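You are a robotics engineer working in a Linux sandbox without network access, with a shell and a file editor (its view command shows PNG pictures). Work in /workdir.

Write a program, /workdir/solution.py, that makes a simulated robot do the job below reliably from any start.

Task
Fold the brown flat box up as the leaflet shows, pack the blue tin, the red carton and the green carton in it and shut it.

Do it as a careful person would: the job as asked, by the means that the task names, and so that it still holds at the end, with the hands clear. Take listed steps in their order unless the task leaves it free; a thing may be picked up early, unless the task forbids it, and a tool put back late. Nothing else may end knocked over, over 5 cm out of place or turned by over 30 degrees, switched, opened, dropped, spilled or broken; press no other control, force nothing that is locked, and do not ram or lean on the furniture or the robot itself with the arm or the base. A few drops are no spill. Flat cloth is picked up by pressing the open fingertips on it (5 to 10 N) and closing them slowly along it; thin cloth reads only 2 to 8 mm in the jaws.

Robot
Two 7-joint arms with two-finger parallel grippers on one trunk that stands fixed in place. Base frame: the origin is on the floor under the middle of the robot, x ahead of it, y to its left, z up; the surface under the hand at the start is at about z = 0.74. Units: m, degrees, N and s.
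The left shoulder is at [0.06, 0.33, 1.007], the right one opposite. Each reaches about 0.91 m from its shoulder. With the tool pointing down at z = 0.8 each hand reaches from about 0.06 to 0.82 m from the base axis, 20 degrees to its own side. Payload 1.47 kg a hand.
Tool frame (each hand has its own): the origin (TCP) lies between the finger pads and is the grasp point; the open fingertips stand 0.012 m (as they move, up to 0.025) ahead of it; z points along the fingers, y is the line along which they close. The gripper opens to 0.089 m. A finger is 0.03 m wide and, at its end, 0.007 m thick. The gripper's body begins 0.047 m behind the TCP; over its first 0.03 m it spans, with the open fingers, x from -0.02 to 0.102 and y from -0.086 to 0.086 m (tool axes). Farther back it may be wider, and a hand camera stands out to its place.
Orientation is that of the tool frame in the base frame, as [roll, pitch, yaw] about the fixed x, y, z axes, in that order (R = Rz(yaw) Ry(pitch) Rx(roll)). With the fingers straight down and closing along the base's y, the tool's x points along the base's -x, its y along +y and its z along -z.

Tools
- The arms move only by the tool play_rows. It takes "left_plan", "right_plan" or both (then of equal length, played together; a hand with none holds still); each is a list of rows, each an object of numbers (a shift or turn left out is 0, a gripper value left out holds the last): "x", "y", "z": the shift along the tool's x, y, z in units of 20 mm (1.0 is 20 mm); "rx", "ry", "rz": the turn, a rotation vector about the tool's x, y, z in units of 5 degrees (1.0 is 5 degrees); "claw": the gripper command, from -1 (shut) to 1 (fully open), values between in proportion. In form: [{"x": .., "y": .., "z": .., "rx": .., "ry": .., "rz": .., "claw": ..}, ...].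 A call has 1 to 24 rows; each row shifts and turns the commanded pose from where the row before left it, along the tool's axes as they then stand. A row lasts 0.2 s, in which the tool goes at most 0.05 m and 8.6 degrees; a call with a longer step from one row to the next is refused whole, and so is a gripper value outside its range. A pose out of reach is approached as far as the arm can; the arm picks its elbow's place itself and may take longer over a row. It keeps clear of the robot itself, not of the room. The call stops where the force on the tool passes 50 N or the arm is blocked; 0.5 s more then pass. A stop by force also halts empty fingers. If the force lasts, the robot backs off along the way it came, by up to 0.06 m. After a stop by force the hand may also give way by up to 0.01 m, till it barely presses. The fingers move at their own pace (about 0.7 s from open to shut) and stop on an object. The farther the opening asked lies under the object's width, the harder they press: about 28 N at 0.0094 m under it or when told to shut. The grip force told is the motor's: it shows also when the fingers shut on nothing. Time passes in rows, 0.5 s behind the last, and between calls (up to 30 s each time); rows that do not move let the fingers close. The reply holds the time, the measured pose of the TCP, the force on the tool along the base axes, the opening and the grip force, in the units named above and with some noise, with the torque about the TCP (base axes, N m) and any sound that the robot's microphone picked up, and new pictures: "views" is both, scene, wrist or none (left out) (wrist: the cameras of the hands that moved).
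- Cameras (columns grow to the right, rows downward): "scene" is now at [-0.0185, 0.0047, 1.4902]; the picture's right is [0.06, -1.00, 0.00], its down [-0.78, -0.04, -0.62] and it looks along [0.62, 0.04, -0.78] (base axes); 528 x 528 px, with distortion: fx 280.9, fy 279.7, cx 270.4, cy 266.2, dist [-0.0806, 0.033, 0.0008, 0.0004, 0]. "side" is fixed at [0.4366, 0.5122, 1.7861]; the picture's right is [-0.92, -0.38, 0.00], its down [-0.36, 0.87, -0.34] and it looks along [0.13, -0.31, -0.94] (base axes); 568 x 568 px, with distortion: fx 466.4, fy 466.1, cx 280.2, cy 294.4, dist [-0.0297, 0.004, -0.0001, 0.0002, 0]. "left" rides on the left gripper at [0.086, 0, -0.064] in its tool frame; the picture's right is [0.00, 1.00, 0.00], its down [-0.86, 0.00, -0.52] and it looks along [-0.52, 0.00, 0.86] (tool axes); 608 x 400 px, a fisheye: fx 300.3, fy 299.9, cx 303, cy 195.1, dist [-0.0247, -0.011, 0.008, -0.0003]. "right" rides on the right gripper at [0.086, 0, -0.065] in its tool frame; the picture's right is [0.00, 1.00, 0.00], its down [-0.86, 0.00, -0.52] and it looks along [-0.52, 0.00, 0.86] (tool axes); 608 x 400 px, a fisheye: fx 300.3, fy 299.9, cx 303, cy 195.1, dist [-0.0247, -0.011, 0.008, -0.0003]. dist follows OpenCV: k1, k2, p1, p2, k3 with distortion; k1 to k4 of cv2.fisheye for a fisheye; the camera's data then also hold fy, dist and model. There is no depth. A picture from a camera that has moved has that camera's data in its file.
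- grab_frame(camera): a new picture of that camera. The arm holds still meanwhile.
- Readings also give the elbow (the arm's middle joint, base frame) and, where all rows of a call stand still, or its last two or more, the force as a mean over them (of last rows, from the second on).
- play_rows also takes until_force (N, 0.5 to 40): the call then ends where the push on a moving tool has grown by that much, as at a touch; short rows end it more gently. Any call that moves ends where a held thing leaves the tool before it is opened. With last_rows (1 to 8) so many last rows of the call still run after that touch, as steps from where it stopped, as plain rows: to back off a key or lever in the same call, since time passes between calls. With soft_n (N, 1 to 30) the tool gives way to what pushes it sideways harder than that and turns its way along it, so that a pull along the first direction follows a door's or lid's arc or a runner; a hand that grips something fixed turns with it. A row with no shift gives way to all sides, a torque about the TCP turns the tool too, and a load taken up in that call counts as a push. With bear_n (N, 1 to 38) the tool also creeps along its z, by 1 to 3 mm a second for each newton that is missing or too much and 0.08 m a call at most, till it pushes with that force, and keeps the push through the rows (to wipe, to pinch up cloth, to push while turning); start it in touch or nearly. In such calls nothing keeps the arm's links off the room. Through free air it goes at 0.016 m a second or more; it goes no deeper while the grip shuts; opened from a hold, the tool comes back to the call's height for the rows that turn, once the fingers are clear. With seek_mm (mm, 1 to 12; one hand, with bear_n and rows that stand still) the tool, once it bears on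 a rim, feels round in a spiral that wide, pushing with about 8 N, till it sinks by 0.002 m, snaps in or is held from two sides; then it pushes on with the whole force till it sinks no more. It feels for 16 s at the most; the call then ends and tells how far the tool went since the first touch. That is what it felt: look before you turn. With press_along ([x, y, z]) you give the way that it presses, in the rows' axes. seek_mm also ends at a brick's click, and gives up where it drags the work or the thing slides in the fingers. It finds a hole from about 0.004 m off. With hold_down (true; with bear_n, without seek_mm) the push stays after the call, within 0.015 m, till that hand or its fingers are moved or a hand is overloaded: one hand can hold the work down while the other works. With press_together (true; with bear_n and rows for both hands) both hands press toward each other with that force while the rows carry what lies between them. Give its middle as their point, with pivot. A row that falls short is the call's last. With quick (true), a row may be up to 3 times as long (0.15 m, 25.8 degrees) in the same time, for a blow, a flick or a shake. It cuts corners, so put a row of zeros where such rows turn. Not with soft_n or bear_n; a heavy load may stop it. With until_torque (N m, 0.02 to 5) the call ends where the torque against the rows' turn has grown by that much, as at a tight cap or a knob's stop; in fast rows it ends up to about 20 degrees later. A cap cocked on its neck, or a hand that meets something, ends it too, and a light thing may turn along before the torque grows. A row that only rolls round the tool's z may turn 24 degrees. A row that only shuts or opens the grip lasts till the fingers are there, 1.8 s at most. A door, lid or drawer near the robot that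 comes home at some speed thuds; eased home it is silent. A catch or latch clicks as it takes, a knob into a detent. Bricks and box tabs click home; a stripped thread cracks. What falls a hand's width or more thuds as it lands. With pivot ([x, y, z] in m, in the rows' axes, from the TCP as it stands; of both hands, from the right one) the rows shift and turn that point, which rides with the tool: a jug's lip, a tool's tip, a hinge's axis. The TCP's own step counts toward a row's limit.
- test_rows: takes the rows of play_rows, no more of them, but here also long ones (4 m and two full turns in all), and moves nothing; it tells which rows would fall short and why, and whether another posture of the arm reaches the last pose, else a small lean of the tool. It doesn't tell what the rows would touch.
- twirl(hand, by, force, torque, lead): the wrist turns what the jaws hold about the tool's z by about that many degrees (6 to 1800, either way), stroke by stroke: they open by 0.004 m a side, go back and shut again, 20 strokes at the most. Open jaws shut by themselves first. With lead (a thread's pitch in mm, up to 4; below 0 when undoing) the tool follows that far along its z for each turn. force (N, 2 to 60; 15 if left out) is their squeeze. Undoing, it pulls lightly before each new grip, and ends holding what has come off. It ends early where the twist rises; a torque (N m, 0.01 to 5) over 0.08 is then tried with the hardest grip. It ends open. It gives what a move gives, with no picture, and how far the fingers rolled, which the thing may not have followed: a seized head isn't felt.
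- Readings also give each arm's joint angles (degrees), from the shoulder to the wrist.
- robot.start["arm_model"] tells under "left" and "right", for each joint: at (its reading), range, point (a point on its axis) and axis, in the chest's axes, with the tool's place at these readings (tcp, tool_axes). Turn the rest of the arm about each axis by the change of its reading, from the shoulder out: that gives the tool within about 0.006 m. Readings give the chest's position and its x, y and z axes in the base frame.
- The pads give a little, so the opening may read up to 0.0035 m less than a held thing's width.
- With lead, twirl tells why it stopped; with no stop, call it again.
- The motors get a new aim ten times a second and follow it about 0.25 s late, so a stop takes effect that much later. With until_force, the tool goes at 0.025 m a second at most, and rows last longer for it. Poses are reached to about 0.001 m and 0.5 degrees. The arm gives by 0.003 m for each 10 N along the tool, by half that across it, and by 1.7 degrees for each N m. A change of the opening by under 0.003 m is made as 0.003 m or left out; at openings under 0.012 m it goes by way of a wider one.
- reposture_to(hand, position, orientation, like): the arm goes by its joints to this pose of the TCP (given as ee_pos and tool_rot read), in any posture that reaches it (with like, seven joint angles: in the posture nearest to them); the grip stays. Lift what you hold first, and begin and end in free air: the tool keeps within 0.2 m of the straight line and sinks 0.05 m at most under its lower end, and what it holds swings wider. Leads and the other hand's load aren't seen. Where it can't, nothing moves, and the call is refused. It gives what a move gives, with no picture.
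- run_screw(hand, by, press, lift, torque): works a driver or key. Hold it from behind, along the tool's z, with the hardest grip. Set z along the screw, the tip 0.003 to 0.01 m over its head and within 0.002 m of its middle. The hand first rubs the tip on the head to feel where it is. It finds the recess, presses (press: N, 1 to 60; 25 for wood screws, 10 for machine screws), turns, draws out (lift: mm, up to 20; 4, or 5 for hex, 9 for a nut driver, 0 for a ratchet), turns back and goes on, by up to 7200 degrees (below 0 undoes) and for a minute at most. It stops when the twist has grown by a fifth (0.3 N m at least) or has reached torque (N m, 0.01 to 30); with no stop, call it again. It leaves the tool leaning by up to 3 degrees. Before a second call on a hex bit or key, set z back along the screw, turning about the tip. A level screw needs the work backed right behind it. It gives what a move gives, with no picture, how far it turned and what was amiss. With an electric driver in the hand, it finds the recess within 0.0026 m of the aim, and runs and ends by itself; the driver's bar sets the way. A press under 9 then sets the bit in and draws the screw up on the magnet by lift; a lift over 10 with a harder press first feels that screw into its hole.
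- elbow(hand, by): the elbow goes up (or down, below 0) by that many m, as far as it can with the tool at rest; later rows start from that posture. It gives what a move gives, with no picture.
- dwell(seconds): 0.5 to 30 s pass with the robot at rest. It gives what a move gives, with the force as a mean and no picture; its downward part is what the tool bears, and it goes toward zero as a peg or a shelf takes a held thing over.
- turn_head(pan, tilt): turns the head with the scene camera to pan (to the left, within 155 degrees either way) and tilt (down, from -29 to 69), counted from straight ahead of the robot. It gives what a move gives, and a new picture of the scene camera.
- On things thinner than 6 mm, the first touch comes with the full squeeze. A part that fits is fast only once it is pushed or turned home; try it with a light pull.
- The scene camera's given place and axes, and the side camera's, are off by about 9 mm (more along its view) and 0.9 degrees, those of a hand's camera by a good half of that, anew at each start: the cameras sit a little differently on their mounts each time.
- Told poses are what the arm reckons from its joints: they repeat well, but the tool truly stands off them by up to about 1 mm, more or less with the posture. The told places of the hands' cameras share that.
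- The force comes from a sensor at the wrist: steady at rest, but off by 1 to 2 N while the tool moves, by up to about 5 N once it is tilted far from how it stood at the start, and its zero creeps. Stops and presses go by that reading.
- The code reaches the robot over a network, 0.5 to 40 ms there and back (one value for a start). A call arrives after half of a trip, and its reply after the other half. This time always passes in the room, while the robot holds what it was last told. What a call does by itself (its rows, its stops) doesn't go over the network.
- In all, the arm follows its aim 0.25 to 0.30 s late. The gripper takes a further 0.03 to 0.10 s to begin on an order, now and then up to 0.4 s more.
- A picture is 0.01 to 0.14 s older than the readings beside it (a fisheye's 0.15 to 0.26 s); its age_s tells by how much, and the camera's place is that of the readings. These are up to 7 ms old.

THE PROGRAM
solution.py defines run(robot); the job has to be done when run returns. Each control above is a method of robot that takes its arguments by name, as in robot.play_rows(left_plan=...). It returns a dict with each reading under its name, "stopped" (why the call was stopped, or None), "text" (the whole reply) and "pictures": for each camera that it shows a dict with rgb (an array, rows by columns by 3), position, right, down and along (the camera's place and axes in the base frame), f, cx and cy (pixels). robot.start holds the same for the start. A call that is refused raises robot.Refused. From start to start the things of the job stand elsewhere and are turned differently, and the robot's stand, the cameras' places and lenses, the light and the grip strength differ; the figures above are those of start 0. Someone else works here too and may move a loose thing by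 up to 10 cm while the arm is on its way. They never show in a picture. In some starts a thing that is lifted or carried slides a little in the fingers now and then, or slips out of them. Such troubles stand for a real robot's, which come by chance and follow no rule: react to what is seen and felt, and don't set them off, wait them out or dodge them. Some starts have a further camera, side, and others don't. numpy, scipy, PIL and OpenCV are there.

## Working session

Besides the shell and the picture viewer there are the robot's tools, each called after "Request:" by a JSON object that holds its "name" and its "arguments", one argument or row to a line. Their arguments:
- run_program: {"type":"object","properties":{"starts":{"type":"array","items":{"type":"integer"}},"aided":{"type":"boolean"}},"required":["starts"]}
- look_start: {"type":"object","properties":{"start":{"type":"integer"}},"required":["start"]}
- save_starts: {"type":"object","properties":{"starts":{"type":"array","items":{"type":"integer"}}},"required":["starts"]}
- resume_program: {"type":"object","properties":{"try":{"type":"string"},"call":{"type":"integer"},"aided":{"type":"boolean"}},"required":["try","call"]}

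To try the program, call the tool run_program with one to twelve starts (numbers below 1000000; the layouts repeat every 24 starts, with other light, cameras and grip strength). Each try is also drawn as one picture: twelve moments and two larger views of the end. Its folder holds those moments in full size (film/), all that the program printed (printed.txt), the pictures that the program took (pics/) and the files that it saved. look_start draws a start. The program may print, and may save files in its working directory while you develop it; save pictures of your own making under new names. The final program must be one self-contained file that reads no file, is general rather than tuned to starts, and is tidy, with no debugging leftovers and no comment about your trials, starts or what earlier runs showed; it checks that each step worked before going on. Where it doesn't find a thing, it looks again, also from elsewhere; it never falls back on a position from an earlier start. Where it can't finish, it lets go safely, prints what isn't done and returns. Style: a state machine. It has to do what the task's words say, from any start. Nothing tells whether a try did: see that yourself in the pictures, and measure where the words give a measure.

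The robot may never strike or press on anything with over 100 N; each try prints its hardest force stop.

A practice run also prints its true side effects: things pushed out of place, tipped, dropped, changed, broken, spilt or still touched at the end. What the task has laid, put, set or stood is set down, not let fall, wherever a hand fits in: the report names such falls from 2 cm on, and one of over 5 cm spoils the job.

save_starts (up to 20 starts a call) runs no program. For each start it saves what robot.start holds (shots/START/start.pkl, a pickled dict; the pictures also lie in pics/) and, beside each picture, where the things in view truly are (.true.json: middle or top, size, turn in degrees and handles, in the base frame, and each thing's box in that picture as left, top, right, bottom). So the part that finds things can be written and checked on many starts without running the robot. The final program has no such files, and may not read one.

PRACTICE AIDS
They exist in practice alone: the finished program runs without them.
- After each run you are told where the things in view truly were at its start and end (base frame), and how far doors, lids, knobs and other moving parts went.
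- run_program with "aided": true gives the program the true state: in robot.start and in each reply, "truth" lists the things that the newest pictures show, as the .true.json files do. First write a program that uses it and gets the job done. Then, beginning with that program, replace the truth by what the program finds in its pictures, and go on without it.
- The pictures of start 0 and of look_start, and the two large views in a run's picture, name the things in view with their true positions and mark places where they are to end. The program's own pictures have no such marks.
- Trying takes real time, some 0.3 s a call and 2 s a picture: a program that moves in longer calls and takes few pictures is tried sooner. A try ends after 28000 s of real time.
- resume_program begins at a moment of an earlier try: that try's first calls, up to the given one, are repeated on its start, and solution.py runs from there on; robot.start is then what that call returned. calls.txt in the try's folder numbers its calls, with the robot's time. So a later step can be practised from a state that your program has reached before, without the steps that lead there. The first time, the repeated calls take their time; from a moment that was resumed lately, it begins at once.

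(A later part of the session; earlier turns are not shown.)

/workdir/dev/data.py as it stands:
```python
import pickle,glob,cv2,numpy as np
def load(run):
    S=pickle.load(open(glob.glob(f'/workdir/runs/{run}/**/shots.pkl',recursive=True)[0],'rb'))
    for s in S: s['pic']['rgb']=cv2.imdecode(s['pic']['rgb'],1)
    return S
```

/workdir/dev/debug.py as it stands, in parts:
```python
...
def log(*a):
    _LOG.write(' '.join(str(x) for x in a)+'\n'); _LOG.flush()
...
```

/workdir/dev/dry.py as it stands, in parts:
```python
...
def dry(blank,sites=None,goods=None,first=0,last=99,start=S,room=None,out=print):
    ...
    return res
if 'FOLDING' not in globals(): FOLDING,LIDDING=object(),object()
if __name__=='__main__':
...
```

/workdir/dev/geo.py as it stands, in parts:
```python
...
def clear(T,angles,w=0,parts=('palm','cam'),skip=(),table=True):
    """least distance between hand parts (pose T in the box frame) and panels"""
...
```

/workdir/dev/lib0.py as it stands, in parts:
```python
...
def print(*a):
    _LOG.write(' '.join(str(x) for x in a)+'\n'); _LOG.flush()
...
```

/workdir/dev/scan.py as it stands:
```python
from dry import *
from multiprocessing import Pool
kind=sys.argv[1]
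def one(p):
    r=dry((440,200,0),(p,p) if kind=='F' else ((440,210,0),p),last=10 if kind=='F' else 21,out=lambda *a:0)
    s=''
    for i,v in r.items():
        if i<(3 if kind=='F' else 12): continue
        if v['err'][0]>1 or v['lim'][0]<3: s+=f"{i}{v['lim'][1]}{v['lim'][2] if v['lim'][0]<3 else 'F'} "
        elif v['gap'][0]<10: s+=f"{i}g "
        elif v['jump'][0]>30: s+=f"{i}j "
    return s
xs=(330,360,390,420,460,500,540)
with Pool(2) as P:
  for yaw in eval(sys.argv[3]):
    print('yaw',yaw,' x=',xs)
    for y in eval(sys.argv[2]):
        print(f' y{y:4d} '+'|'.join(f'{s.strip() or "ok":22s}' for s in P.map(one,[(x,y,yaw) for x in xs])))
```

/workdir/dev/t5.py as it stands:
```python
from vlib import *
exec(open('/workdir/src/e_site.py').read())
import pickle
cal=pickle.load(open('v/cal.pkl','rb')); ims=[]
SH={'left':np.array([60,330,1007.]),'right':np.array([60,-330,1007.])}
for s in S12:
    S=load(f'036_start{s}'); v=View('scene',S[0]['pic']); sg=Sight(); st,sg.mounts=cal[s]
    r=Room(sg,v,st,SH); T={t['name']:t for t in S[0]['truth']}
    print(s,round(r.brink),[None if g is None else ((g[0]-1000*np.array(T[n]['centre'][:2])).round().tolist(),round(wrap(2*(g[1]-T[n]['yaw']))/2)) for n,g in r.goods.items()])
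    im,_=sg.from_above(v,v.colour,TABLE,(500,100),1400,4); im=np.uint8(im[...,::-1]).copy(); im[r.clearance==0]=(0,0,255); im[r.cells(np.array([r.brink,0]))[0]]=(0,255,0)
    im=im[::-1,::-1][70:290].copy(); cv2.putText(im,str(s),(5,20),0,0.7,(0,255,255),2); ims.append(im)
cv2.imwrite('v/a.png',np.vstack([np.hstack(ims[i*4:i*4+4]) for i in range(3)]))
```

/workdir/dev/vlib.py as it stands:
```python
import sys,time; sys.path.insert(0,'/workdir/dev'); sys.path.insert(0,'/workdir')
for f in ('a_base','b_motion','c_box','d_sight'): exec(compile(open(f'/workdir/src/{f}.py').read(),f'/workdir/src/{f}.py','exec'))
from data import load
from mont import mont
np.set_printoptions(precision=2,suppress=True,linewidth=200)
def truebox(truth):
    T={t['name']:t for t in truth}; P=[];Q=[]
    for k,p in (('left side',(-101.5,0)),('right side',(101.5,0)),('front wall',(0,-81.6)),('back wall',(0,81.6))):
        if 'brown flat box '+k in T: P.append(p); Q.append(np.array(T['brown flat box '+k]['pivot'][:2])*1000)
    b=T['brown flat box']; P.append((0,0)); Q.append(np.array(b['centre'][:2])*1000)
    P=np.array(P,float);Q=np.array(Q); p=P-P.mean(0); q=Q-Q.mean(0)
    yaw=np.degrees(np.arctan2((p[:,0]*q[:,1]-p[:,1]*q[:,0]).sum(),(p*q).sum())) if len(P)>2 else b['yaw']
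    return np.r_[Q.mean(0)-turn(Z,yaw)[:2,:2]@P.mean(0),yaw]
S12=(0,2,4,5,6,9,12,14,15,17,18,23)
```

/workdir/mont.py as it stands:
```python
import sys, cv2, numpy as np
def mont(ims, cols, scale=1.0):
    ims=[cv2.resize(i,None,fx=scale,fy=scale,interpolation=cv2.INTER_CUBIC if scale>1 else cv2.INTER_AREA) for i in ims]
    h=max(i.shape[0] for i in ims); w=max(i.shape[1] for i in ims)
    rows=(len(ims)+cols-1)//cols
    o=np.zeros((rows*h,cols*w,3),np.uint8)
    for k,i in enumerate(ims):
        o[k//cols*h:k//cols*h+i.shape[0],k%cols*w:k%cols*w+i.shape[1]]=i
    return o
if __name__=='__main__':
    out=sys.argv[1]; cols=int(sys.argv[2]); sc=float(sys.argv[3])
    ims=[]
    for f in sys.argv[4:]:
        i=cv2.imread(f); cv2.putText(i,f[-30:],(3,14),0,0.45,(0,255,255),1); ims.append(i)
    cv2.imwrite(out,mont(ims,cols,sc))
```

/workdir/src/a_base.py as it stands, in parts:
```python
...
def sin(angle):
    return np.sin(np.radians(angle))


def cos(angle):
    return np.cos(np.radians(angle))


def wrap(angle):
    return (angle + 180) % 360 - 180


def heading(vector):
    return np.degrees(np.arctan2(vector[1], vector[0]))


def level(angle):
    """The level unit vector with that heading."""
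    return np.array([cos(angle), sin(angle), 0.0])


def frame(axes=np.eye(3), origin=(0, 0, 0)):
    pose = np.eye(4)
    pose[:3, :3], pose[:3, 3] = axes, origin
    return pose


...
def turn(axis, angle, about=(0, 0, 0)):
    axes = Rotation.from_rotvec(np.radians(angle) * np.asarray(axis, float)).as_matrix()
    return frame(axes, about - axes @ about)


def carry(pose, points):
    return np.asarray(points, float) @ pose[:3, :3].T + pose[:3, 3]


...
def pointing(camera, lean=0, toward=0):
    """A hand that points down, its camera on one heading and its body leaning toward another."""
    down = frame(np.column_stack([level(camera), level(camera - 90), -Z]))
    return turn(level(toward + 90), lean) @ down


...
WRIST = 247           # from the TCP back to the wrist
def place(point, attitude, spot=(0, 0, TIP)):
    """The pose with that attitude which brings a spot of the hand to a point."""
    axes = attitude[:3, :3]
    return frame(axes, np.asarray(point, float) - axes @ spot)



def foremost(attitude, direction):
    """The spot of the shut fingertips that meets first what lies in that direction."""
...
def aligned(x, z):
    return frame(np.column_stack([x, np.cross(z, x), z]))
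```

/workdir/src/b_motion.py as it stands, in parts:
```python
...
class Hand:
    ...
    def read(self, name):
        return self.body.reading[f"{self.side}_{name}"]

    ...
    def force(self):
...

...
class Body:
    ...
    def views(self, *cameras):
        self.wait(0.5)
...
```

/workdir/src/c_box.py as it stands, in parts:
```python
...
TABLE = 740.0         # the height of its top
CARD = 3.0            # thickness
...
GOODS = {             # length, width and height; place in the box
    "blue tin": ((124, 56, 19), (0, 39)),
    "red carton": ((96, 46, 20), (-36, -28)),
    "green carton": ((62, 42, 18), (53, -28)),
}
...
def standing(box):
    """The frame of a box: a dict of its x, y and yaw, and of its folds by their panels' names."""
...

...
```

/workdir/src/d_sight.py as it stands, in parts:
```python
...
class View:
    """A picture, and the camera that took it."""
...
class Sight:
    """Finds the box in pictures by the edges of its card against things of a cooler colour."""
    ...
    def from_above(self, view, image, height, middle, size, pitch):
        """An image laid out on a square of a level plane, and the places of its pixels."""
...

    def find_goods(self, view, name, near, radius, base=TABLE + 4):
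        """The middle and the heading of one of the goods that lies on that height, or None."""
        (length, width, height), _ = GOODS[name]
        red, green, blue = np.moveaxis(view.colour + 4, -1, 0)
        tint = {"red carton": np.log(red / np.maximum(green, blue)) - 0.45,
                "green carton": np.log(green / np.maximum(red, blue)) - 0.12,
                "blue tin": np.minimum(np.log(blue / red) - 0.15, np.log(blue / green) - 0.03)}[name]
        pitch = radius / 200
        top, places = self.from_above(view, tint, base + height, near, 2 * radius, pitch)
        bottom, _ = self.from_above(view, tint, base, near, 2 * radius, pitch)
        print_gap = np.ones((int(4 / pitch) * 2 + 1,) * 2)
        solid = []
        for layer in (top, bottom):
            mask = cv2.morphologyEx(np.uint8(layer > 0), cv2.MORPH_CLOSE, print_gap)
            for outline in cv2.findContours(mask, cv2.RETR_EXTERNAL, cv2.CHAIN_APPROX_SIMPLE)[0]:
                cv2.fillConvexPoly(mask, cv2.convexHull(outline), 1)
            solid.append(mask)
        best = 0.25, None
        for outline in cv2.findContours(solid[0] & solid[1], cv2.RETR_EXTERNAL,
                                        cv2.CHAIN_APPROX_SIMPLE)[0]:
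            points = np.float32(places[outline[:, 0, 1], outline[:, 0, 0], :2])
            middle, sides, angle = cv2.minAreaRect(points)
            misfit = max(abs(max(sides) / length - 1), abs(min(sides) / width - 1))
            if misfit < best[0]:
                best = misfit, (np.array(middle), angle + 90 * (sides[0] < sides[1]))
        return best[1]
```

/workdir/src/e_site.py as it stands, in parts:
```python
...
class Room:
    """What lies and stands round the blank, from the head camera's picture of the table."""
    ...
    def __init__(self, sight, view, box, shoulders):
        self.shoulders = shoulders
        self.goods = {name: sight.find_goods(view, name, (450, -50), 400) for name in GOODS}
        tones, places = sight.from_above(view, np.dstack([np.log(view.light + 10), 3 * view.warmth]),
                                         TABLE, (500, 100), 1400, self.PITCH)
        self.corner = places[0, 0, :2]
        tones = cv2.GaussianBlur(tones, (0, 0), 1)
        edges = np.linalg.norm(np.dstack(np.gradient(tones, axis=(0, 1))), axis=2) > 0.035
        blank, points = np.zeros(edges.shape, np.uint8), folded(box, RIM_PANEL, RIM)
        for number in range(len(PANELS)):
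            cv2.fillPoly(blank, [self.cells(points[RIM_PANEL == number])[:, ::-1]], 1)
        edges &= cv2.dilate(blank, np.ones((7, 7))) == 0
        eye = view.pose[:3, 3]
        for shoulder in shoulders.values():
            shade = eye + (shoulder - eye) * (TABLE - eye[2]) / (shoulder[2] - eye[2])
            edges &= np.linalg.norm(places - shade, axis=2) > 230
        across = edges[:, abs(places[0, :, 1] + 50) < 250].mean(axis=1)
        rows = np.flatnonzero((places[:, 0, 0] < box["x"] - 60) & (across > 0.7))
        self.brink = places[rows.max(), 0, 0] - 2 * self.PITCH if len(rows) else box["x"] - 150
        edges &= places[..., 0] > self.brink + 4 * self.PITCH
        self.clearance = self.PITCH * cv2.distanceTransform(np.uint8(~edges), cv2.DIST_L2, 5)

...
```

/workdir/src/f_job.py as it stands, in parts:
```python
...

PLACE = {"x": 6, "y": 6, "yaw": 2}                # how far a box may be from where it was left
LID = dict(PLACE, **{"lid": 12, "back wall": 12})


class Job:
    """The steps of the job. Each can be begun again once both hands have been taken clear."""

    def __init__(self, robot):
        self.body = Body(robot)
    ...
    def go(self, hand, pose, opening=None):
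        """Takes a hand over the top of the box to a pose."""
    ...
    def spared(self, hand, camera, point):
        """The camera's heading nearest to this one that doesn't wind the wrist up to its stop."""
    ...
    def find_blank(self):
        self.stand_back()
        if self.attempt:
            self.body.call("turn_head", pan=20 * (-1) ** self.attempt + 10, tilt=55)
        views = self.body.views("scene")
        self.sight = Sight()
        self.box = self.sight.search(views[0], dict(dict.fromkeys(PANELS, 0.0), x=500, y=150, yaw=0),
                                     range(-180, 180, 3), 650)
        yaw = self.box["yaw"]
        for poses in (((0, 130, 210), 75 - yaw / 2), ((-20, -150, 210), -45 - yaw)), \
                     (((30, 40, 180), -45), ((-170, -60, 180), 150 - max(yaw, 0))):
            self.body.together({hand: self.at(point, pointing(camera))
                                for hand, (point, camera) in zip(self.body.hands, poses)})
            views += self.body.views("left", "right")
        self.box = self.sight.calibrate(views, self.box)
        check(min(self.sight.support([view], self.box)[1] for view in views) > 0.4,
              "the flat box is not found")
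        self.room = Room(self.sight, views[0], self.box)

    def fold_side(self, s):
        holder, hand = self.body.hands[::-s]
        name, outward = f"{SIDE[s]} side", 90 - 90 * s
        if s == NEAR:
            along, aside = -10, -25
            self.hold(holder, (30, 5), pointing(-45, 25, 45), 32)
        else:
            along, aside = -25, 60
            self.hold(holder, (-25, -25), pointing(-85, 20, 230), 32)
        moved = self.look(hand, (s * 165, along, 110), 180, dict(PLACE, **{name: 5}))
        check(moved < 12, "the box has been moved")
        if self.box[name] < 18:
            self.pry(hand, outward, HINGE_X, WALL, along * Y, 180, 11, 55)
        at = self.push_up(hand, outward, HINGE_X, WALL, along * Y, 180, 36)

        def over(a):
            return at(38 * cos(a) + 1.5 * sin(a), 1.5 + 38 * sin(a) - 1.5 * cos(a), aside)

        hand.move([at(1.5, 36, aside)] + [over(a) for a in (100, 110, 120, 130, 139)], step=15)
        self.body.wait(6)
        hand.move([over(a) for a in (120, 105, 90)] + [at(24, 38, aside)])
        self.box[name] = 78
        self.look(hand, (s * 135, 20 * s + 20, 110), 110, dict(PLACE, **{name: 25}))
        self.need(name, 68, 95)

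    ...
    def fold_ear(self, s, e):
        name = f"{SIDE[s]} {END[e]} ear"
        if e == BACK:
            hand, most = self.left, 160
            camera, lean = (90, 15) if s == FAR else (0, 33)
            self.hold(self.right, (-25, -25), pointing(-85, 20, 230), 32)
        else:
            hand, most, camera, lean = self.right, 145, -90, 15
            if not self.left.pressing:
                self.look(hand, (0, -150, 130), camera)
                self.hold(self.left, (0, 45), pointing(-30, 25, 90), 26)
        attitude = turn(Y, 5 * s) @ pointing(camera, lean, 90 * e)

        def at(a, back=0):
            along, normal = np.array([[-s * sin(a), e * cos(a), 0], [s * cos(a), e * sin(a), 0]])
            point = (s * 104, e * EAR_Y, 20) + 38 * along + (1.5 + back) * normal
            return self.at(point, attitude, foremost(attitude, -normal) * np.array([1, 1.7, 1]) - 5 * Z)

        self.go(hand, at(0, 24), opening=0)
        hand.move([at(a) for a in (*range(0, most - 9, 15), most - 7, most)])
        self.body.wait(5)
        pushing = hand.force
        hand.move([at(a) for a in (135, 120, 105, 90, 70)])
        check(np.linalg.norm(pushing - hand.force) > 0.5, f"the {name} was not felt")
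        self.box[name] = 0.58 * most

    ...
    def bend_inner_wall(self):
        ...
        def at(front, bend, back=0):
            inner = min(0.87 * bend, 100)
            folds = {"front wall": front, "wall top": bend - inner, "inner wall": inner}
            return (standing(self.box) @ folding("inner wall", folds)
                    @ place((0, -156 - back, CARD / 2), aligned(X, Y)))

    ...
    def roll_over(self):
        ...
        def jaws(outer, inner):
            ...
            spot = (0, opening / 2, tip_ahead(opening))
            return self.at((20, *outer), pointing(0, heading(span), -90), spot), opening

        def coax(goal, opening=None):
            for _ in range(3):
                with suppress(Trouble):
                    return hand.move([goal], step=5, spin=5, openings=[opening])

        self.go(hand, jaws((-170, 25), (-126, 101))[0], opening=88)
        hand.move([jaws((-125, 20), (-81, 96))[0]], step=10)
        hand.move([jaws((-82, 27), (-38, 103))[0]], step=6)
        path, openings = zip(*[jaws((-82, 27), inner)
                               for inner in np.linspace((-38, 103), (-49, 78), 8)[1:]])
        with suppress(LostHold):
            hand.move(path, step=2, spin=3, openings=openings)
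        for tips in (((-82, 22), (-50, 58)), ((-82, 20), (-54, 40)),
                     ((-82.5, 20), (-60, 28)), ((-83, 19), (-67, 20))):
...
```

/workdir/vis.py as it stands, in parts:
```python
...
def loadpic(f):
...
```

View /workdir/v/a.png

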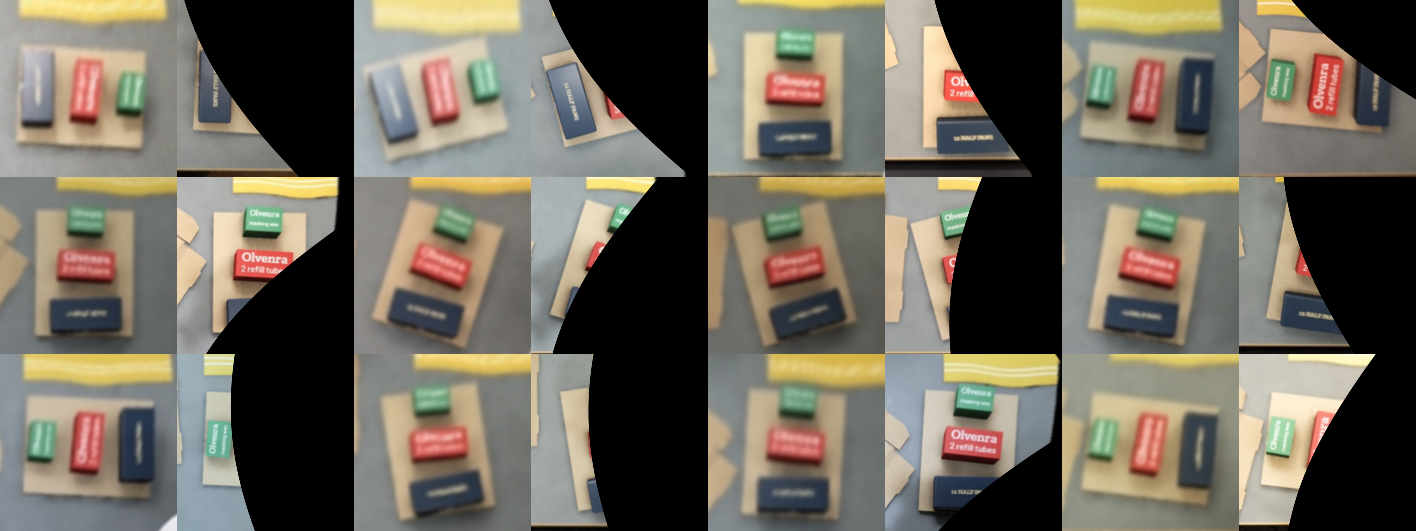

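```bash
cd /workdir && python3 - <<'E'
s=open('src/d_sight.py').read()
a=s.index('    def find_goods')
s=s[:a]+'''    def find_goods(self, view, name, near, radius):
        """The middle and the heading of one of the goods, by its colour and its size, or None."""
        (length, width, height), _ = GOODS[name]
        red, green, blue = np.moveaxis(np.log(view.colour + 4), -1, 0)
        tint = {"red carton": red - np.maximum(green, blue) - 0.2,
                "green carton": green - np.maximum(red, blue),
                "blue tin": blue - np.maximum(red, green - 0.06) + 0.1}[name]
        pitch = radius / 200
        layers = [self.from_above(view, tint, TABLE + 4 + z, near, 2 * radius, pitch)
                  for z in (0, height)]
        lettering = np.ones((int(4 / pitch) * 2 + 1,) * 2)
        solid = np.minimum(*[cv2.morphologyEx(layer, cv2.MORPH_CLOSE, lettering)
                             for layer, _ in layers])
        places, found = np.float32(layers[0][1][..., :2]), []
        for least in np.geomspace(0.04, 1, 24):
            for outline in cv2.findContours(np.uint8(solid > least), cv2.RETR_EXTERNAL,
                                            cv2.CHAIN_APPROX_SIMPLE)[0]:
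                points = places[outline[:, 0, 1], outline[:, 0, 0]]
                middle, sides, angle = cv2.minAreaRect(points)
                misfit = np.array([max(sides) / length, min(sides) / width,
                                   cv2.contourArea(points) / (length * width)]) - 1
                if abs(misfit).max() < 0.2:
                    found.append((1 / (0.05 + np.linalg.norm(misfit)), np.array(middle),
                                  angle + 90 * (sides[0] < sides[1])))
        if not found:
            return None
        merits, middles, angles = map(np.array, zip(*found))
        alike = np.linalg.norm(middles[:, None] - middles, axis=2) < 10
        weights = alike[np.argmax(alike @ merits)] * merits ** 2
        return weights @ middles / weights.sum(), heading(level(2 * angles)[:2] @ weights) / 2
'''
open('src/d_sight.py','w').write(s)
s=open('src/a_base.py').read()
s=s.replace("return np.array([cos(angle), sin(angle), 0.0])","return np.array([cos(angle), sin(angle), 0.0 * angle])")
s=s.replace("    return frame(axes, np.asarray(point, float) - axes @ spot)\n\n\n\n","    return frame(axes, np.asarray(point, float) - axes @ spot)\n\n\n")
open('src/a_base.py','w').write(s)
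s=open('src/e_site.py').read()
s=s.replace("""        tones = cv2.GaussianBlur(tones, (0, 0), 1)
        edges = np.linalg.norm(np.dstack(np.gradient(tones, axis=(0, 1))), axis=2) > 0.035
""","""        edges = np.linalg.norm(np.dstack(np.gradient(tones, axis=(0, 1))), axis=2) > 0.075
""")
s=s.replace("""        edges &= cv2.dilate(blank, np.ones((7, 7))) == 0
""","""        seen = cv2.dilate(blank, np.ones((7, 7))) == 0
""").replace("edges &= np.linalg.norm(places - shade, axis=2) > 230","seen &= np.linalg.norm(places - shade, axis=2) > 230")
s=s.replace("""        across = edges[:, abs(places[0, :, 1] + 50) < 250].mean(axis=1)
""","""        ahead = seen & (abs(places[..., 1]) < 350)
        across = (cv2.dilate(np.uint8(edges), np.ones((3, 1))) & ahead).sum(axis=1) / (ahead.sum(axis=1) + 1)
""").replace("across > 0.7","across > 0.85").replace("edges &= places[..., 0] > self.brink + 4 * self.PITCH","edges &= seen & (places[..., 0] > self.brink + 4 * self.PITCH)")
open('src/e_site.py','w').write(s)
E
cat > dev/t7.py <<'E'
from vlib import *
from vis import loadpic
import json
for s in range(24):
    v=View('scene',loadpic(f'/workdir/shots/{s}/pics/000_scene.png')); T={t['name']:t for t in json.load(open(f'/workdir/shots/{s}/pics/000_scene.true.json'))['things']}
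    sg=Sight(); o=[]
    for n in GOODS:
        g=sg.find_goods(v,n,(450,-50),400)
        o.append(('-' if n not in T else 'MISS') if g is None else 'FALSE'+str(g[0].round()) if n not in T else str((g[0]-1000*np.array(T[n]['centre'][:2])).round())+str(round(wrap(2*(g[1]-T[n]['yaw']))/2)))
    print(s,*o)
E
python3 dev/t5.py; python3 dev/t7.py
```

```text
0 432 [None, ([1.0, 0.0], 0), ([3.0, -0.0], 4)]
2 432 [None, ([1.0, 1.0], 1), ([3.0, 1.0], 0)]
4 184 [None, ([3.0, -1.0], 2), ([5.0, -1.0], 1)]
5 284 [None, ([1.0, 3.0], 0), ([3.0, 2.0], 1)]
6 184 [None, ([4.0, 2.0], 2), ([5.0, 0.0], 3)]
9 184 [None, ([3.0, -0.0], 1), ([5.0, -1.0], 1)]
12 184 [None, ([2.0, 1.0], 0), ([6.0, 2.0], 0)]
14 184 [None, ([1.0, -2.0], 0), ([3.0, -2.0], 0)]
15 184 [([5.0, -8.0], 1), ([3.0, -2.0], 1), ([3.0, -1.0], 2)]
17 184 [None, ([2.0, 4.0], -1), ([4.0, 4.0], 0)]
18 284 [None, ([0.0, -1.0], 1), ([1.0, -1.0], 2)]
23 232 [None, ([1.0, -0.0], 1), ([2.0, -0.0], 1)]
0 MISS [-0. 13.]5 [ 3. 11.]6
1 MISS [  5. -16.]0 [  8. -16.]0
2 MISS [38. -1.]0 [41. -2.]1
3 [ 9. -9.]0 [ 5. -2.]0 [ 7. -1.]0
4 MISS [6. 4.]2 [8. 5.]1
5 MISS [-8. 20.]-1 [-4. 17.]1
6 [ 4. 11.]-1 [ 5. 10.]1 [6. 8.]3
7 MISS [8. 3.]1 [10.  3.]1
8 MISS [-3. -7.]0 [-1. -7.]1
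9 MISS [-4. 14.]0 [-4. 14.]1
10 MISS [18.  1.]2 [18. -2.]2
11 MISS [10.  7.]3 [11.  4.]3
12 MISS [-12.  -5.]0 [-10.  -4.]2
13 MISS [17. 26.]-1 [15. 25.]-1
14 [ 8. -8.]1 [ 10. -10.]-1 [ 14. -10.]-1
15 [  1. -21.]1 [ -1. -13.]1 [ -0. -10.]1
16 [ 31. -12.]1 [29. -7.]1 [31. -4.]-2
17 MISS [8. 4.]0 [9. 4.]-1
18 [ 13. -10.]1 [ 15. -13.]0 [ 17. -13.]-1
19 MISS [ 7. -6.]-1 [ 9. -7.]2
20 [  0. -11.]-1 [  2. -13.]1 [  4. -16.]1
21 [13. -2.]1 [15. -3.]0 [17. -2.]-1
22 MISS [-13.  14.]-1 [-14.  13.]-2
23 MISS [ -1. -14.]0 [  1. -13.]-2
```

View /workdir/v/a.png

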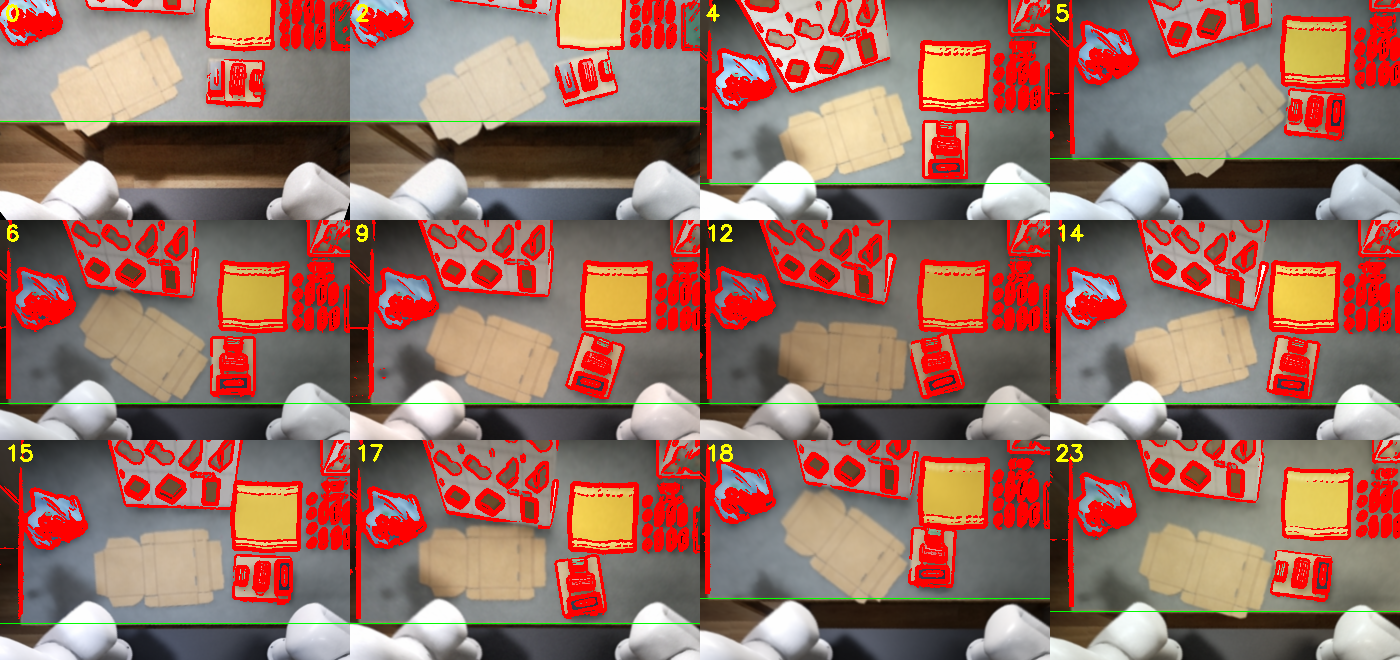

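```bash
cd /workdir && sed -i 's/np.uint8(solid > least), cv2.RETR_EXTERNAL/np.uint8(solid > least), cv2.RETR_LIST/; s|cv2.contourArea(points) / (length|cv2.contourArea(points, True) / (length|' src/d_sight.py && sed -i 's/3 \* view.warmth/4 * view.warmth/; s/> 0.075/> 0.068/' src/e_site.py && python3 dev/t5.py; python3 dev/t7.py
```

```text
0 436 [None, ([1.0, 0.0], 0), ([3.0, -0.0], 4)]
2 436 [None, ([1.0, 1.0], 1), ([3.0, 1.0], 0)]
4 184 [None, ([3.0, -1.0], 2), ([5.0, -1.0], 1)]
5 288 [None, ([1.0, 3.0], 0), ([3.0, 2.0], 1)]
6 188 [None, ([4.0, 2.0], 2), ([5.0, 0.0], 3)]
9 188 [None, ([3.0, -0.0], 1), ([5.0, -1.0], 1)]
12 188 [None, ([2.0, 1.0], 0), ([6.0, 2.0], 0)]
14 184 [([0.0, -0.0], 1), ([1.0, -2.0], 0), ([3.0, -2.0], 0)]
15 184 [([5.0, -8.0], 1), ([3.0, -2.0], 1), ([3.0, -1.0], 2)]
17 188 [None, ([2.0, 4.0], -1), ([4.0, 4.0], 0)]
18 284 [None, ([0.0, -1.0], 1), ([1.0, -1.0], 2)]
23 236 [None, ([1.0, -0.0], 1), ([2.0, -0.0], 1)]
0 MISS [-0. 13.]5 [ 3. 11.]6
1 MISS [  5. -16.]0 [  8. -16.]0
2 MISS [38. -1.]0 [41. -2.]1
3 [ 9. -9.]0 [ 5. -2.]0 [ 7. -1.]0
4 [4. 4.]1 [6. 4.]2 [8. 5.]1
5 MISS [-8. 20.]-1 [-4. 17.]1
6 [ 4. 11.]-1 [ 5. 10.]1 [6. 8.]3
7 MISS [8. 3.]1 [10.  3.]1
8 MISS [-3. -7.]0 [-1. -7.]1
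9 MISS [-4. 14.]0 [-4. 14.]1
10 MISS [18.  1.]2 [18. -2.]2
11 MISS [10.  7.]3 [11.  4.]3
12 MISS [-12.  -5.]0 [-10.  -4.]2
13 MISS [17. 26.]-1 [15. 25.]-1
14 [ 8. -8.]1 [ 10. -10.]-1 [ 14. -10.]-1
15 [  1. -21.]1 [ -1. -13.]1 [ -0. -10.]1
16 [ 31. -12.]1 [29. -7.]1 [31. -4.]-2
17 MISS [8. 4.]0 [9. 4.]-1
18 [ 13. -10.]1 [ 15. -13.]0 [ 17. -13.]-1
19 MISS [ 7. -6.]-1 [ 9. -7.]2
20 [  0. -11.]-1 [  2. -13.]1 [  4. -16.]1
21 [13. -2.]1 [15. -3.]0 [17. -2.]-1
22 MISS [-13.  14.]-1 [-14.  13.]-2
23 MISS [ -1. -14.]0 [  1. -13.]-2
```

```bash
cd /workdir && cat > dev/t8.py <<'E'
from vlib import *
import pickle
cal=pickle.load(open('v/cal.pkl','rb')); ims=[]
for s in (0,2,5,9,23,12):
    S=load(f'036_start{s}'); sg=Sight(); st,sg.mounts=cal[s]; T={t['name']:t for t in S[0]['truth']}
    v=View('scene',S[0]['pic']); c=1000*np.array(T['blue tin']['centre'][:2]); r,g,b=np.moveaxis(np.log(v.colour+4),-1,0); col=[]
    for tint in (b-np.maximum(r,g-.06)+.1, b-r+.1):
        L=[sg.from_above(v,tint,TABLE+4+z,c,400,2) for z in (0,19)]
        solid=np.minimum(*[cv2.morphologyEx(l,cv2.MORPH_CLOSE,np.ones((5,5))) for l,_ in L]); col.append(cv2.applyColorMap(np.uint8(np.clip(solid*400+80,0,255)),cv2.COLORMAP_JET)[::-1,::-1])
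        o=[]
        for least in np.geomspace(.04,1,12):
            for k in cv2.findContours(np.uint8(solid>least),cv2.RETR_LIST,cv2.CHAIN_APPROX_SIMPLE)[0]:
                if cv2.pointPolygonTest(k,(100,100),False)>0 and cv2.contourArea(k)<8000: o.append((round(least,2),*sorted(np.int32(cv2.minAreaRect(k)[1])*2)[::-1],int(cv2.contourArea(k,True)*4)))
        print(s,' '.join(f'{a}:{b}x{c}/{d}' for a,b,c,d in o))
    ims.append(np.vstack(col))
cv2.imwrite('v/a.png',np.hstack(ims))
E
python3 dev/t8.py
```

```text
0 0.05:106x50/-4914 0.07:12x12/136 0.07:104x48/-4682 0.1:68x14/876 0.1:102x46/-4402
0 0.05:106x50/-4914 0.07:12x12/136 0.07:104x48/-4682 0.1:68x14/876 0.1:102x46/-4402
2 0.13:108x48/-4848 0.17:70x22/1148 0.17:102x46/-4250
2 0.13:108x48/-4852 0.17:70x22/1148 0.17:102x46/-4254
5 0.17:110x64/-5788 0.23:68x22/1262 0.23:108x48/-4910 0.31:82x26/1714 0.31:104x44/-4276
5 0.23:48x20/768 0.23:110x52/-5272 0.31:72x22/1344 0.31:108x46/-4742 0.42:82x24/1658 0.42:106x42/-4236 0.56:86x30/2054 0.56:98x38/-3516
9 0.04:118x48/-5200 0.05:118x46/-5144 0.07:116x46/-5066 0.1:56x22/1140 0.1:116x46/-4986 0.13:66x24/1412 0.13:116x44/-4834 0.17:70x26/1566 0.17:114x42/-4654 0.23:72x28/1796 0.23:112x40/-4376
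9 0.04:118x48/-5200 0.05:118x46/-5144 0.07:116x46/-5066 0.1:56x22/1140 0.1:116x46/-4986 0.13:66x24/1412 0.13:116x44/-4838 0.17:70x26/1566 0.17:114x44/-4658 0.23:72x28/1778 0.23:112x42/-4396
23 0.04:66x22/1170 0.04:108x50/-5132 0.05:70x22/1290 0.05:108x48/-5004 0.07:70x24/1364 0.07:106x48/-4874 0.1:74x26/1526 0.1:106x46/-4714 0.13:78x26/1718 0.13:104x44/-4490 0.17:84x28/1964 0.17:102x42/-4160
23 0.04:66x22/1166 0.04:108x50/-5138 0.05:70x22/1286 0.05:108x48/-5020 0.07:70x24/1358 0.07:106x48/-4898 0.1:74x24/1468 0.1:106x46/-4738 0.13:78x26/1648 0.13:106x46/-4548 0.17:80x28/1810 0.17:104x44/-4280 0.23:84x28/2046 0.23:100x40/-3950
12 0.04:112x48/-5186 0.05:112x48/-5094 0.07:112x48/-5022 0.1:110x46/-4918 0.13:64x20/1096 0.13:110x46/-4794 0.17:72x22/1316 0.17:108x44/-4578 0.23:78x24/1616 0.23:108x42/-4286 0.31:86x30/2126 0.31:104x38/-3622
12 0.04:112x48/-5186 0.05:112x48/-5094 0.07:112x48/-5026 0.1:112x46/-4926 0.13:64x20/1092 0.13:110x46/-4806 0.17:72x22/1296 0.17:110x44/-4604 0.23:78x24/1550 0.23:108x42/-4366 0.31:82x26/1828 0.31:106x40/-3956
```

View /workdir/v/a.png

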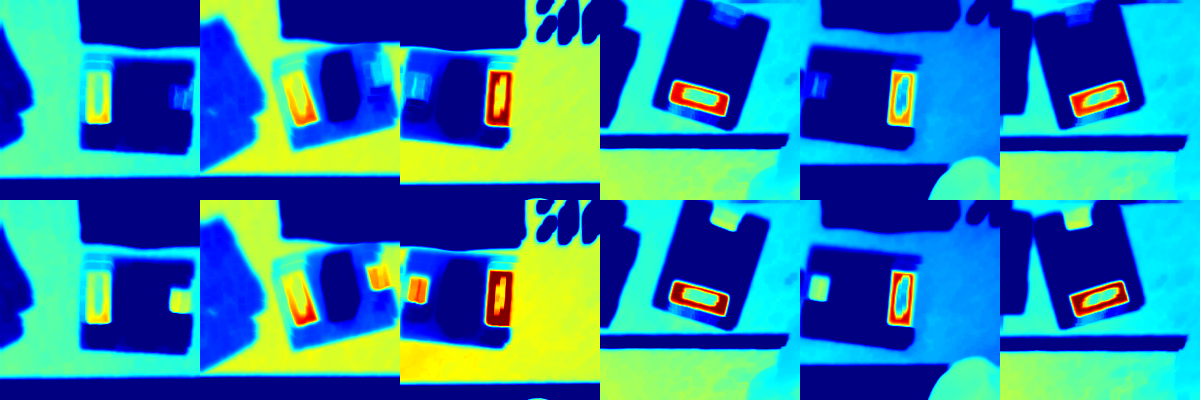

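```bash
cd /workdir && python3 - <<'E'
s=open('src/d_sight.py').read()
s=s.replace('''"blue tin": blue - np.maximum(red, green - 0.06) + 0.1}''','''"blue tin": blue - red + 0.25}''')
s=s.replace("np.geomspace(0.04, 1, 24)","np.arange(0.04, 0.8, 0.025)")
s=s.replace('''                                   cv2.contourArea(points, True) / (length * width)]) - 1
                if abs(misfit).max() < 0.2:''','''                                   cv2.contourArea(points, True) / (np.prod(sides) + 1)]) - 1
                if abs(misfit).max() < 0.22:''')
open('src/d_sight.py','w').write(s)
E
python3 dev/t5.py; time python3 dev/t7.py | grep -c -E "MISS|FALSE"; python3 dev/t7.py | head -8
```

```text
0 436 [([5.0, 3.0], 1), ([1.0, 1.0], 0), ([3.0, 0.0], 4)]
2 436 [([1.0, 1.0], 1), ([1.0, 1.0], 0), ([3.0, 1.0], 1)]
4 184 [([2.0, -1.0], 2), ([3.0, -1.0], 2), ([4.0, -1.0], 3)]
5 288 [([2.0, -1.0], 0), ([1.0, 3.0], 0), ([2.0, 2.0], 0)]
6 188 [([3.0, 2.0], 1), ([4.0, 2.0], 2), ([4.0, 0.0], 4)]
9 188 [([2.0, 0.0], 1), ([3.0, -0.0], 1), ([5.0, -1.0], 2)]
12 188 [([1.0, 0.0], 0), ([2.0, 1.0], 0), ([5.0, 2.0], 0)]
14 184 [([0.0, -0.0], 1), ([1.0, -2.0], 0), ([2.0, -1.0], 0)]
15 184 [([4.0, -7.0], 1), ([3.0, -2.0], 1), ([3.0, -1.0], 3)]
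17 188 [([1.0, 4.0], 2), ([2.0, 4.0], -1), ([3.0, 4.0], 0)]
18 284 [([0.0, -1.0], 1), ([0.0, -2.0], 1), ([0.0, -1.0], 2)]
23 236 [([1.0, -5.0], -1), ([1.0, 0.0], 2), ([1.0, -0.0], 1)]
0
0 [ 1. 14.]2 [-0. 13.]5 [ 3. 11.]5
1 [  3. -16.]0 [  5. -16.]0 [  7. -16.]1
2 [37.  1.]1 [38. -1.]0 [40. -1.]2
3 [ 9. -7.]0 [ 5. -2.]0 [ 6. -1.]1
4 [5. 4.]1 [6. 4.]2 [8. 5.]2
5 [-7. 18.]0 [-8. 20.]-1 [-4. 17.]2
6 [ 4. 10.]0 [ 5. 10.]1 [6. 9.]1
7 [9. 4.]0 [7. 3.]2 [9. 2.]1
real	0m3.384s
user	0m2.838s
sys	0m1.047s
```

```bash
cd /workdir && python3 - <<'E'
s=open('src/f_job.py').read()
s=s.replace("self.hold(self.left, (0, 45), pointing(-30, 25, 90), 26)","self.hold(self.left, *FROM_BEHIND)")
s=s.replace("self.hold(self.right, (-25, -25), pointing(-85, 20, 230), 32)","self.hold(self.right, *FROM_THE_FRONT)")
s=s.replace("self.hold(holder, (-25, -25), pointing(-85, 20, 230), 32)","self.hold(holder, *FROM_THE_FRONT)")
s=s.replace("self.hold(holder, (30, 5), pointing(-45, 25, 45), 32)","self.hold(holder, *FROM_AFAR)")
s=s.replace('''LID = dict(PLACE, **{"lid": 12, "back wall": 12})
''','''LID = dict(PLACE, **{"lid": 12, "back wall": 12})

# How the floor is held down: the fingertip's spot, the hand's attitude and the force.
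FROM_AFAR = (30, 5), pointing(-45, 25, 45), 32
FROM_THE_FRONT = (-25, -25), pointing(-85, 20, 230), 32
FROM_BEHIND = (0, 45), pointing(-30, 25, 90), 26
''')
s=s.replace("""        self.go(hand, jaws((-170, 25), (-126, 101))[0], opening=88)""","""        self.go(hand, jaws((-148, 33), (-104, 109))[0], opening=88)""")
s=s.replace("attitude = turn(Y, 5 * s) @ pointing(camera, lean, 90 * e)","attitude = turn(Y, 5 * s) @ pointing(self.spared(hand, camera, (s * 104, e * 150, 0)), lean, 90 * e)")
s=s.replace("place((0, -156 - back, CARD / 2), aligned(X, Y))","place((GX, -156 - back, CARD / 2), aligned(X, Y))").replace("PLACE = {","GX = 0\nPLACE = {")
s=s.replace("Room(self.sight, views[0], self.box)","Room(self.sight, views[0], self.box, {hand.side: hand.shoulder for hand in self.body.hands})")
open('src/f_job.py','w').write(s)
s=open('dev/dry.py').read()
s=s.replace("if 'FOLDING' not in","def setg(**k): globals().update(k)\nif 'FOLDING' not in")
open('dev/dry.py','w').write(s)
E
cat > dev/o2.py <<'E'
from dry import *
sites=[(360,250,0),(385,250,0),(385,220,-8),(400,230,-12),(440,210,0),(500,200,-15),(525,200,-15),(520,190,-25)]
print(sites)
for gx in (-40,0,40):
  for hold in (((0,45),(-30,25,90)),((0,55),(-30,35,90)),((30,55),(-30,33,70)),((-30,55),(0,33,100))):
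    setg(GX=gx,FROM_BEHIND=(hold[0],pointing(*hold[1]),26)); o=''
    for p in sites:
        r=dry((440,200,0),(p,p),last=10,out=lambda *a:0); v=r[9]
        o+=f"{v['gap'][0]:3d}({v['gap'][1]:2d},{v['gap'][2]:2d}) {v['lim'][0]:2d}{v['lim'][1]}{v['lim'][2]}{'E' if v['err'][0]>1 else ' '}|"
    print(f'{gx:4d}',hold,o)
E
OMP_NUM_THREADS=1 python3 dev/o2.py
```

```text
[(360, 250, 0), (385, 250, 0), (385, 220, -8), (400, 230, -12), (440, 210, 0), (500, 200, -15), (525, 200, -15), (520, 190, -25)]
 -40 ((0, 45), (-30, 25, 90))  -3(12,11) 36r4 | -2(12,11) 39r4 | -3(12,11) 32r4 | -4(12,11) 35r4 |  1(12,11) 42r4 |  1(12,11) 42r4 |  2(12,11) 46r4 |  6(12,11) 37r5 |
 -40 ((0, 55), (-30, 35, 90))  45(12,11) 36r4 | 46(12,11) 39r4 | 46(12,11) 32r4 | 46(12,11) 35r4 | 48(12,11) 42r4 | 50(12,11) 42r4 | 51(12,11) 46r4 | 55(12,11) 37r5 |
 -40 ((30, 55), (-30, 33, 70))  58(12,11) 36r4 | 54(14,11) 39r4 | 50(14,11) 32r4 | 45(14,11) 35r4 | 54(14,11) 42r4 | 44(14,11) 42r4 | 45(14,11) 46r4 | 52(13,11) 37r5 |
 -40 ((-30, 55), (0, 33, 100))  36(12,11) 36r4 | 37(12,11) 39r4 | 37(12,11) 32r4 | 37(12,11) 35r4 | 40(12,11) 42r4 | 42(12,11) 42r4 | 43(12,11) 46r4 | 47(12,11) 37r5 |
   0 ((0, 45), (-30, 25, 90))   8(12,11) 41r4 |  9(12,11) 45r4 |  8(12,11) 36r4 |  6(12,11) 38r4 | 13(12,11) 49r4 | 12(12,11) 46r4 | 14(12,11) 42r4 | 18(12,11) 45r4 |
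   0 ((0, 55), (-30, 35, 90))  49(12,11) 41r4 | 50(12,11) 45r4 | 50(12,11) 36r4 | 50(12,11) 38r4 | 53(12,11) 49r4 | 56(12,11) 46r4 | 58(12,11) 42r4 | 62(12,11) 45r4 |
   0 ((30, 55), (-30, 33, 70))  45(12,11) 41r4 | 44(12,11) 45r4 | 44(12,11) 36r4 | 44(12,11) 38r4 | 47(12,11) 49r4 | 48(12,11) 46r4 | 49(13,11) 42r4 | 53(12,11) 45r4 |
   0 ((-30, 55), (0, 33, 100))  54(12,11) 41r4 | 54(12,11) 45r4 | 54(12,11) 36r4 | 54(12,11) 38r4 | 58(12,11) 49r4 | 60(12,11) 46r4 | 62(12,11) 42r4 | 66(12,11) 45r4 |
  40 ((0, 45), (-30, 25, 90))  31(12,11) 47r4 | 31(12,11) 51r4 | 30(12,11) 41r4 | 28(12,11) 41r4 | 35(12,11) 56r4 | 35(12,11) 41r4 | 45(12,11) 12r4E| 42(12,11) 39r4 |
  40 ((0, 55), (-30, 35, 90))  63(12,11) 47r4 | 63(12,11) 51r4 | 63(12,11) 41r4 | 64(12,11) 41r4 | 67(12,11) 56r4 | 71(12,11) 41r4 | 85(12,11) 12r4E| 78( 6, 9) 39r4 |
  40 ((30, 55), (-30, 33, 70))  42(12,11) 47r4 | 42(12,11) 51r4 | 41(12,11) 41r4 | 41(12,11) 41r4 | 45(12,11) 56r4 | 47(12,11) 41r4 | 64(12,11) 12r4E| 53(12,11) 39r4 |
  40 ((-30, 55), (0, 33, 100))  78(12,11) 47r4 | 79(12,11) 51r4 | 79(12,11) 41r4 | 78(12,11) 41r4 | 83(12,11) 56r4 | 86(12,11) 41r4 | 96(12,11) 12r4E| 92(12,11) 39r4 |
```

```bash
cd /workdir && sed -i 's/FROM_BEHIND = (0, 45), pointing(-30, 25, 90), 26/FROM_BEHIND = (0, 52), pointing(-20, 33, 90), 26/; /^GX = 0$/d; s/place((GX, -156/place((0, -156/' src/f_job.py && cat > dev/o3.py <<'E'
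from dry import *
import geo
print(geo.clear(place((0,52,3),FROM_BEHIND[1]),{'near side':80,'far side':80,'near back ear':93,'far back ear':93},parts=('palm','cam','finger'),skip=('floor',)))
r=dry((440,200,0),((440,210,0),(440,105,0)),out=lambda *a:0)
sh={'left':np.array([60,330,1007]),'right':np.array([60,-330,1007])}
for steps in (range(1,2),range(3,11),range(12,22)):
  for h in sh:
    W=[]
    for i in steps:
        I=np.linalg.inv(standing(r[i]['box']))
        W+=[(*carry(I@p[1],(0,0,-WRIST)),i,p[6]) for p in r[i]['pts'] if p[0]==h and not(h=='right' and 17<i<21 and carry(I,p[1][:3,3])[1]<-60)]
    W=np.array(W); ext={}
    for site in [(x,y,a) for x in(370,440,520) for y in ((190,250) if steps[0]<12 else (60,160)) for a in(-20,-8,4)]:
        d=np.linalg.norm(carry(standing(dict(zip(('x','y','yaw'),site))),W[:,:3])-sh[h],axis=1)
        if d.min()<310: ext[d.argmin()]='near'
        if d.max()>620: ext[d.argmax()]='far'
    print(steps,h,[(v,W[k].round().astype(int).tolist()) for k,v in sorted(ext.items())])
E
OMP_NUM_THREADS=1 python3 dev/o3.py; OMP_NUM_THREADS=1 python3 dev/scan.py F "(170,210,250,290)" "(-24,-16,-8,0,8)"
```

```text
(5, 'finger', 'back wall')
range(1, 2) left []
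range(1, 2) right [('far', [-135, 0, 381, 1, 15])]
range(3, 11) left [('far', [165, -25, 381, 3, 7]), ('far', [163, 184, 341, 4, 1]), ('near', [-164, 260, 279, 5, 1]), ('near', [-88, 37, 302, 10, 21])]
range(3, 11) right [('far', [163, -184, 347, 6, 6]), ('near', [0, -377, 282, 9, 1]), ('far', [0, 6, 257, 9, 4])]
range(12, 22) left [('near', [-153, 370, 333, 13, 2]), ('near', [-152, 350, 349, 13, 4]), ('far', [153, 402, 423, 14, 2]), ('near', [-129, 197, 342, 17, 1])]
range(12, 22) right [('far', [0, 39, 370, 18, 11]), ('far', [53, -28, 371, 20, 10]), ('near', [0, -245, 269, 21, 5])]
yaw -24  x= (330, 360, 390, 420, 460, 500, 540)
 y 170 9rF 10g               |9rF                   |9r1 10j               |9r1 10j               |9j                    |ok                    |ok                    
 y 210 10j                   |9j 10j                |9r1 10j               |9r1 10j               |9j                    |ok                    |9r4 10r4              
 y 250 ok                    |9j                    |9r1 10j               |9j                    |3g 9j                 |3g 9rF 10rF           |3lF 9rF 10r4          
 y 290 ok                    |ok                    |9j                    |3g 9rF                |3r4 9rF 10r4          |3r1 9rF 10r4          |3rF 9rF 10r1          
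yaw -16  x= (330, 360, 390, 420, 460, 500, 540)
 y 170 7r7 9r1 10j           |7r7 9r1 10j           |7r7 9r1 10j           |7r7 9j                |ok                    |ok                    |ok                    
 y 210 9r1 10j               |9r1 10j               |9r1 10j               |ok                    |ok                    |ok                    |9rF                   
 y 250 9r1 10j               |9j                    |9j                    |ok                    |ok                    |9rF 10rF              |3g 9rF 10r1           
 y 290 9j 10l4               |9j                    |9j                    |3g 9rF                |3g 9rF 10r4           |3r4 9rF 10r4          |3r4 9rF 10r1          
yaw -8  x= (330, 360, 390, 420, 460, 500, 540)
 y 170 5l4 7r7 9r1           |5l4 7r7               |ok                    |ok                    |ok                    |ok                    |ok                    
 y 210 7r7 9r1               |ok                    |ok                    |ok                    |ok                    |ok                    |9rF                   
 y 250 9j 10l4               |ok                    |ok                    |ok                    |ok                    |9rF 10rF              |3g 9rF 10r1           
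 y 290 10l4                  |ok                    |ok                    |9rF                   |3g 9rF 10r1           |3g 9rF 10r1           |3lF 6rF 9rF 10r4      
yaw 0  x= (330, 360, 390, 420, 460, 500, 540)
 y 170 5l4 10l7              |5l4                   |5l4                   |ok                    |ok                    |ok                    |ok                    
 y 210 5l4                   |5l4                   |ok                    |ok                    |ok                    |ok                    |6r4 9rF               
 y 250 5l4                   |ok                    |ok                    |ok                    |ok                    |9rF 10rF              |6r4 9rF 10r4          
 y 290 10l4                  |ok                    |ok                    |9rF                   |9rF 10r1              |3g 6rF 9rF 10rF       |3lF 6rF 7r4 8r7 9rF 10r4
yaw 8  x= (330, 360, 390, 420, 460, 500, 540)
 y 170 5l1 6l4               |5l2 6l4 9g            |5l2 7g 9g             |5l4                   |ok                    |ok                    |6rF                   
 y 210 5l1 6l4               |5l4 10l7              |5l4                   |5l4                   |ok                    |6rF                   |6r4 7r4 8r6 9r7 10g   
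 y 250 5l4 10l4              |5l4                   |5l4                   |ok                    |6lF                   |6r4 9rF 10lF          |6rF 7r2 8r7 9rF 10rF  
 y 290 5l4 10l4              |ok                    |ok                    |9rF                   |6lF 9rF 10r1          |6rF 7rF 9rF 10r4      |3g 6rF 7r4 8r7 9rF 10r4
```

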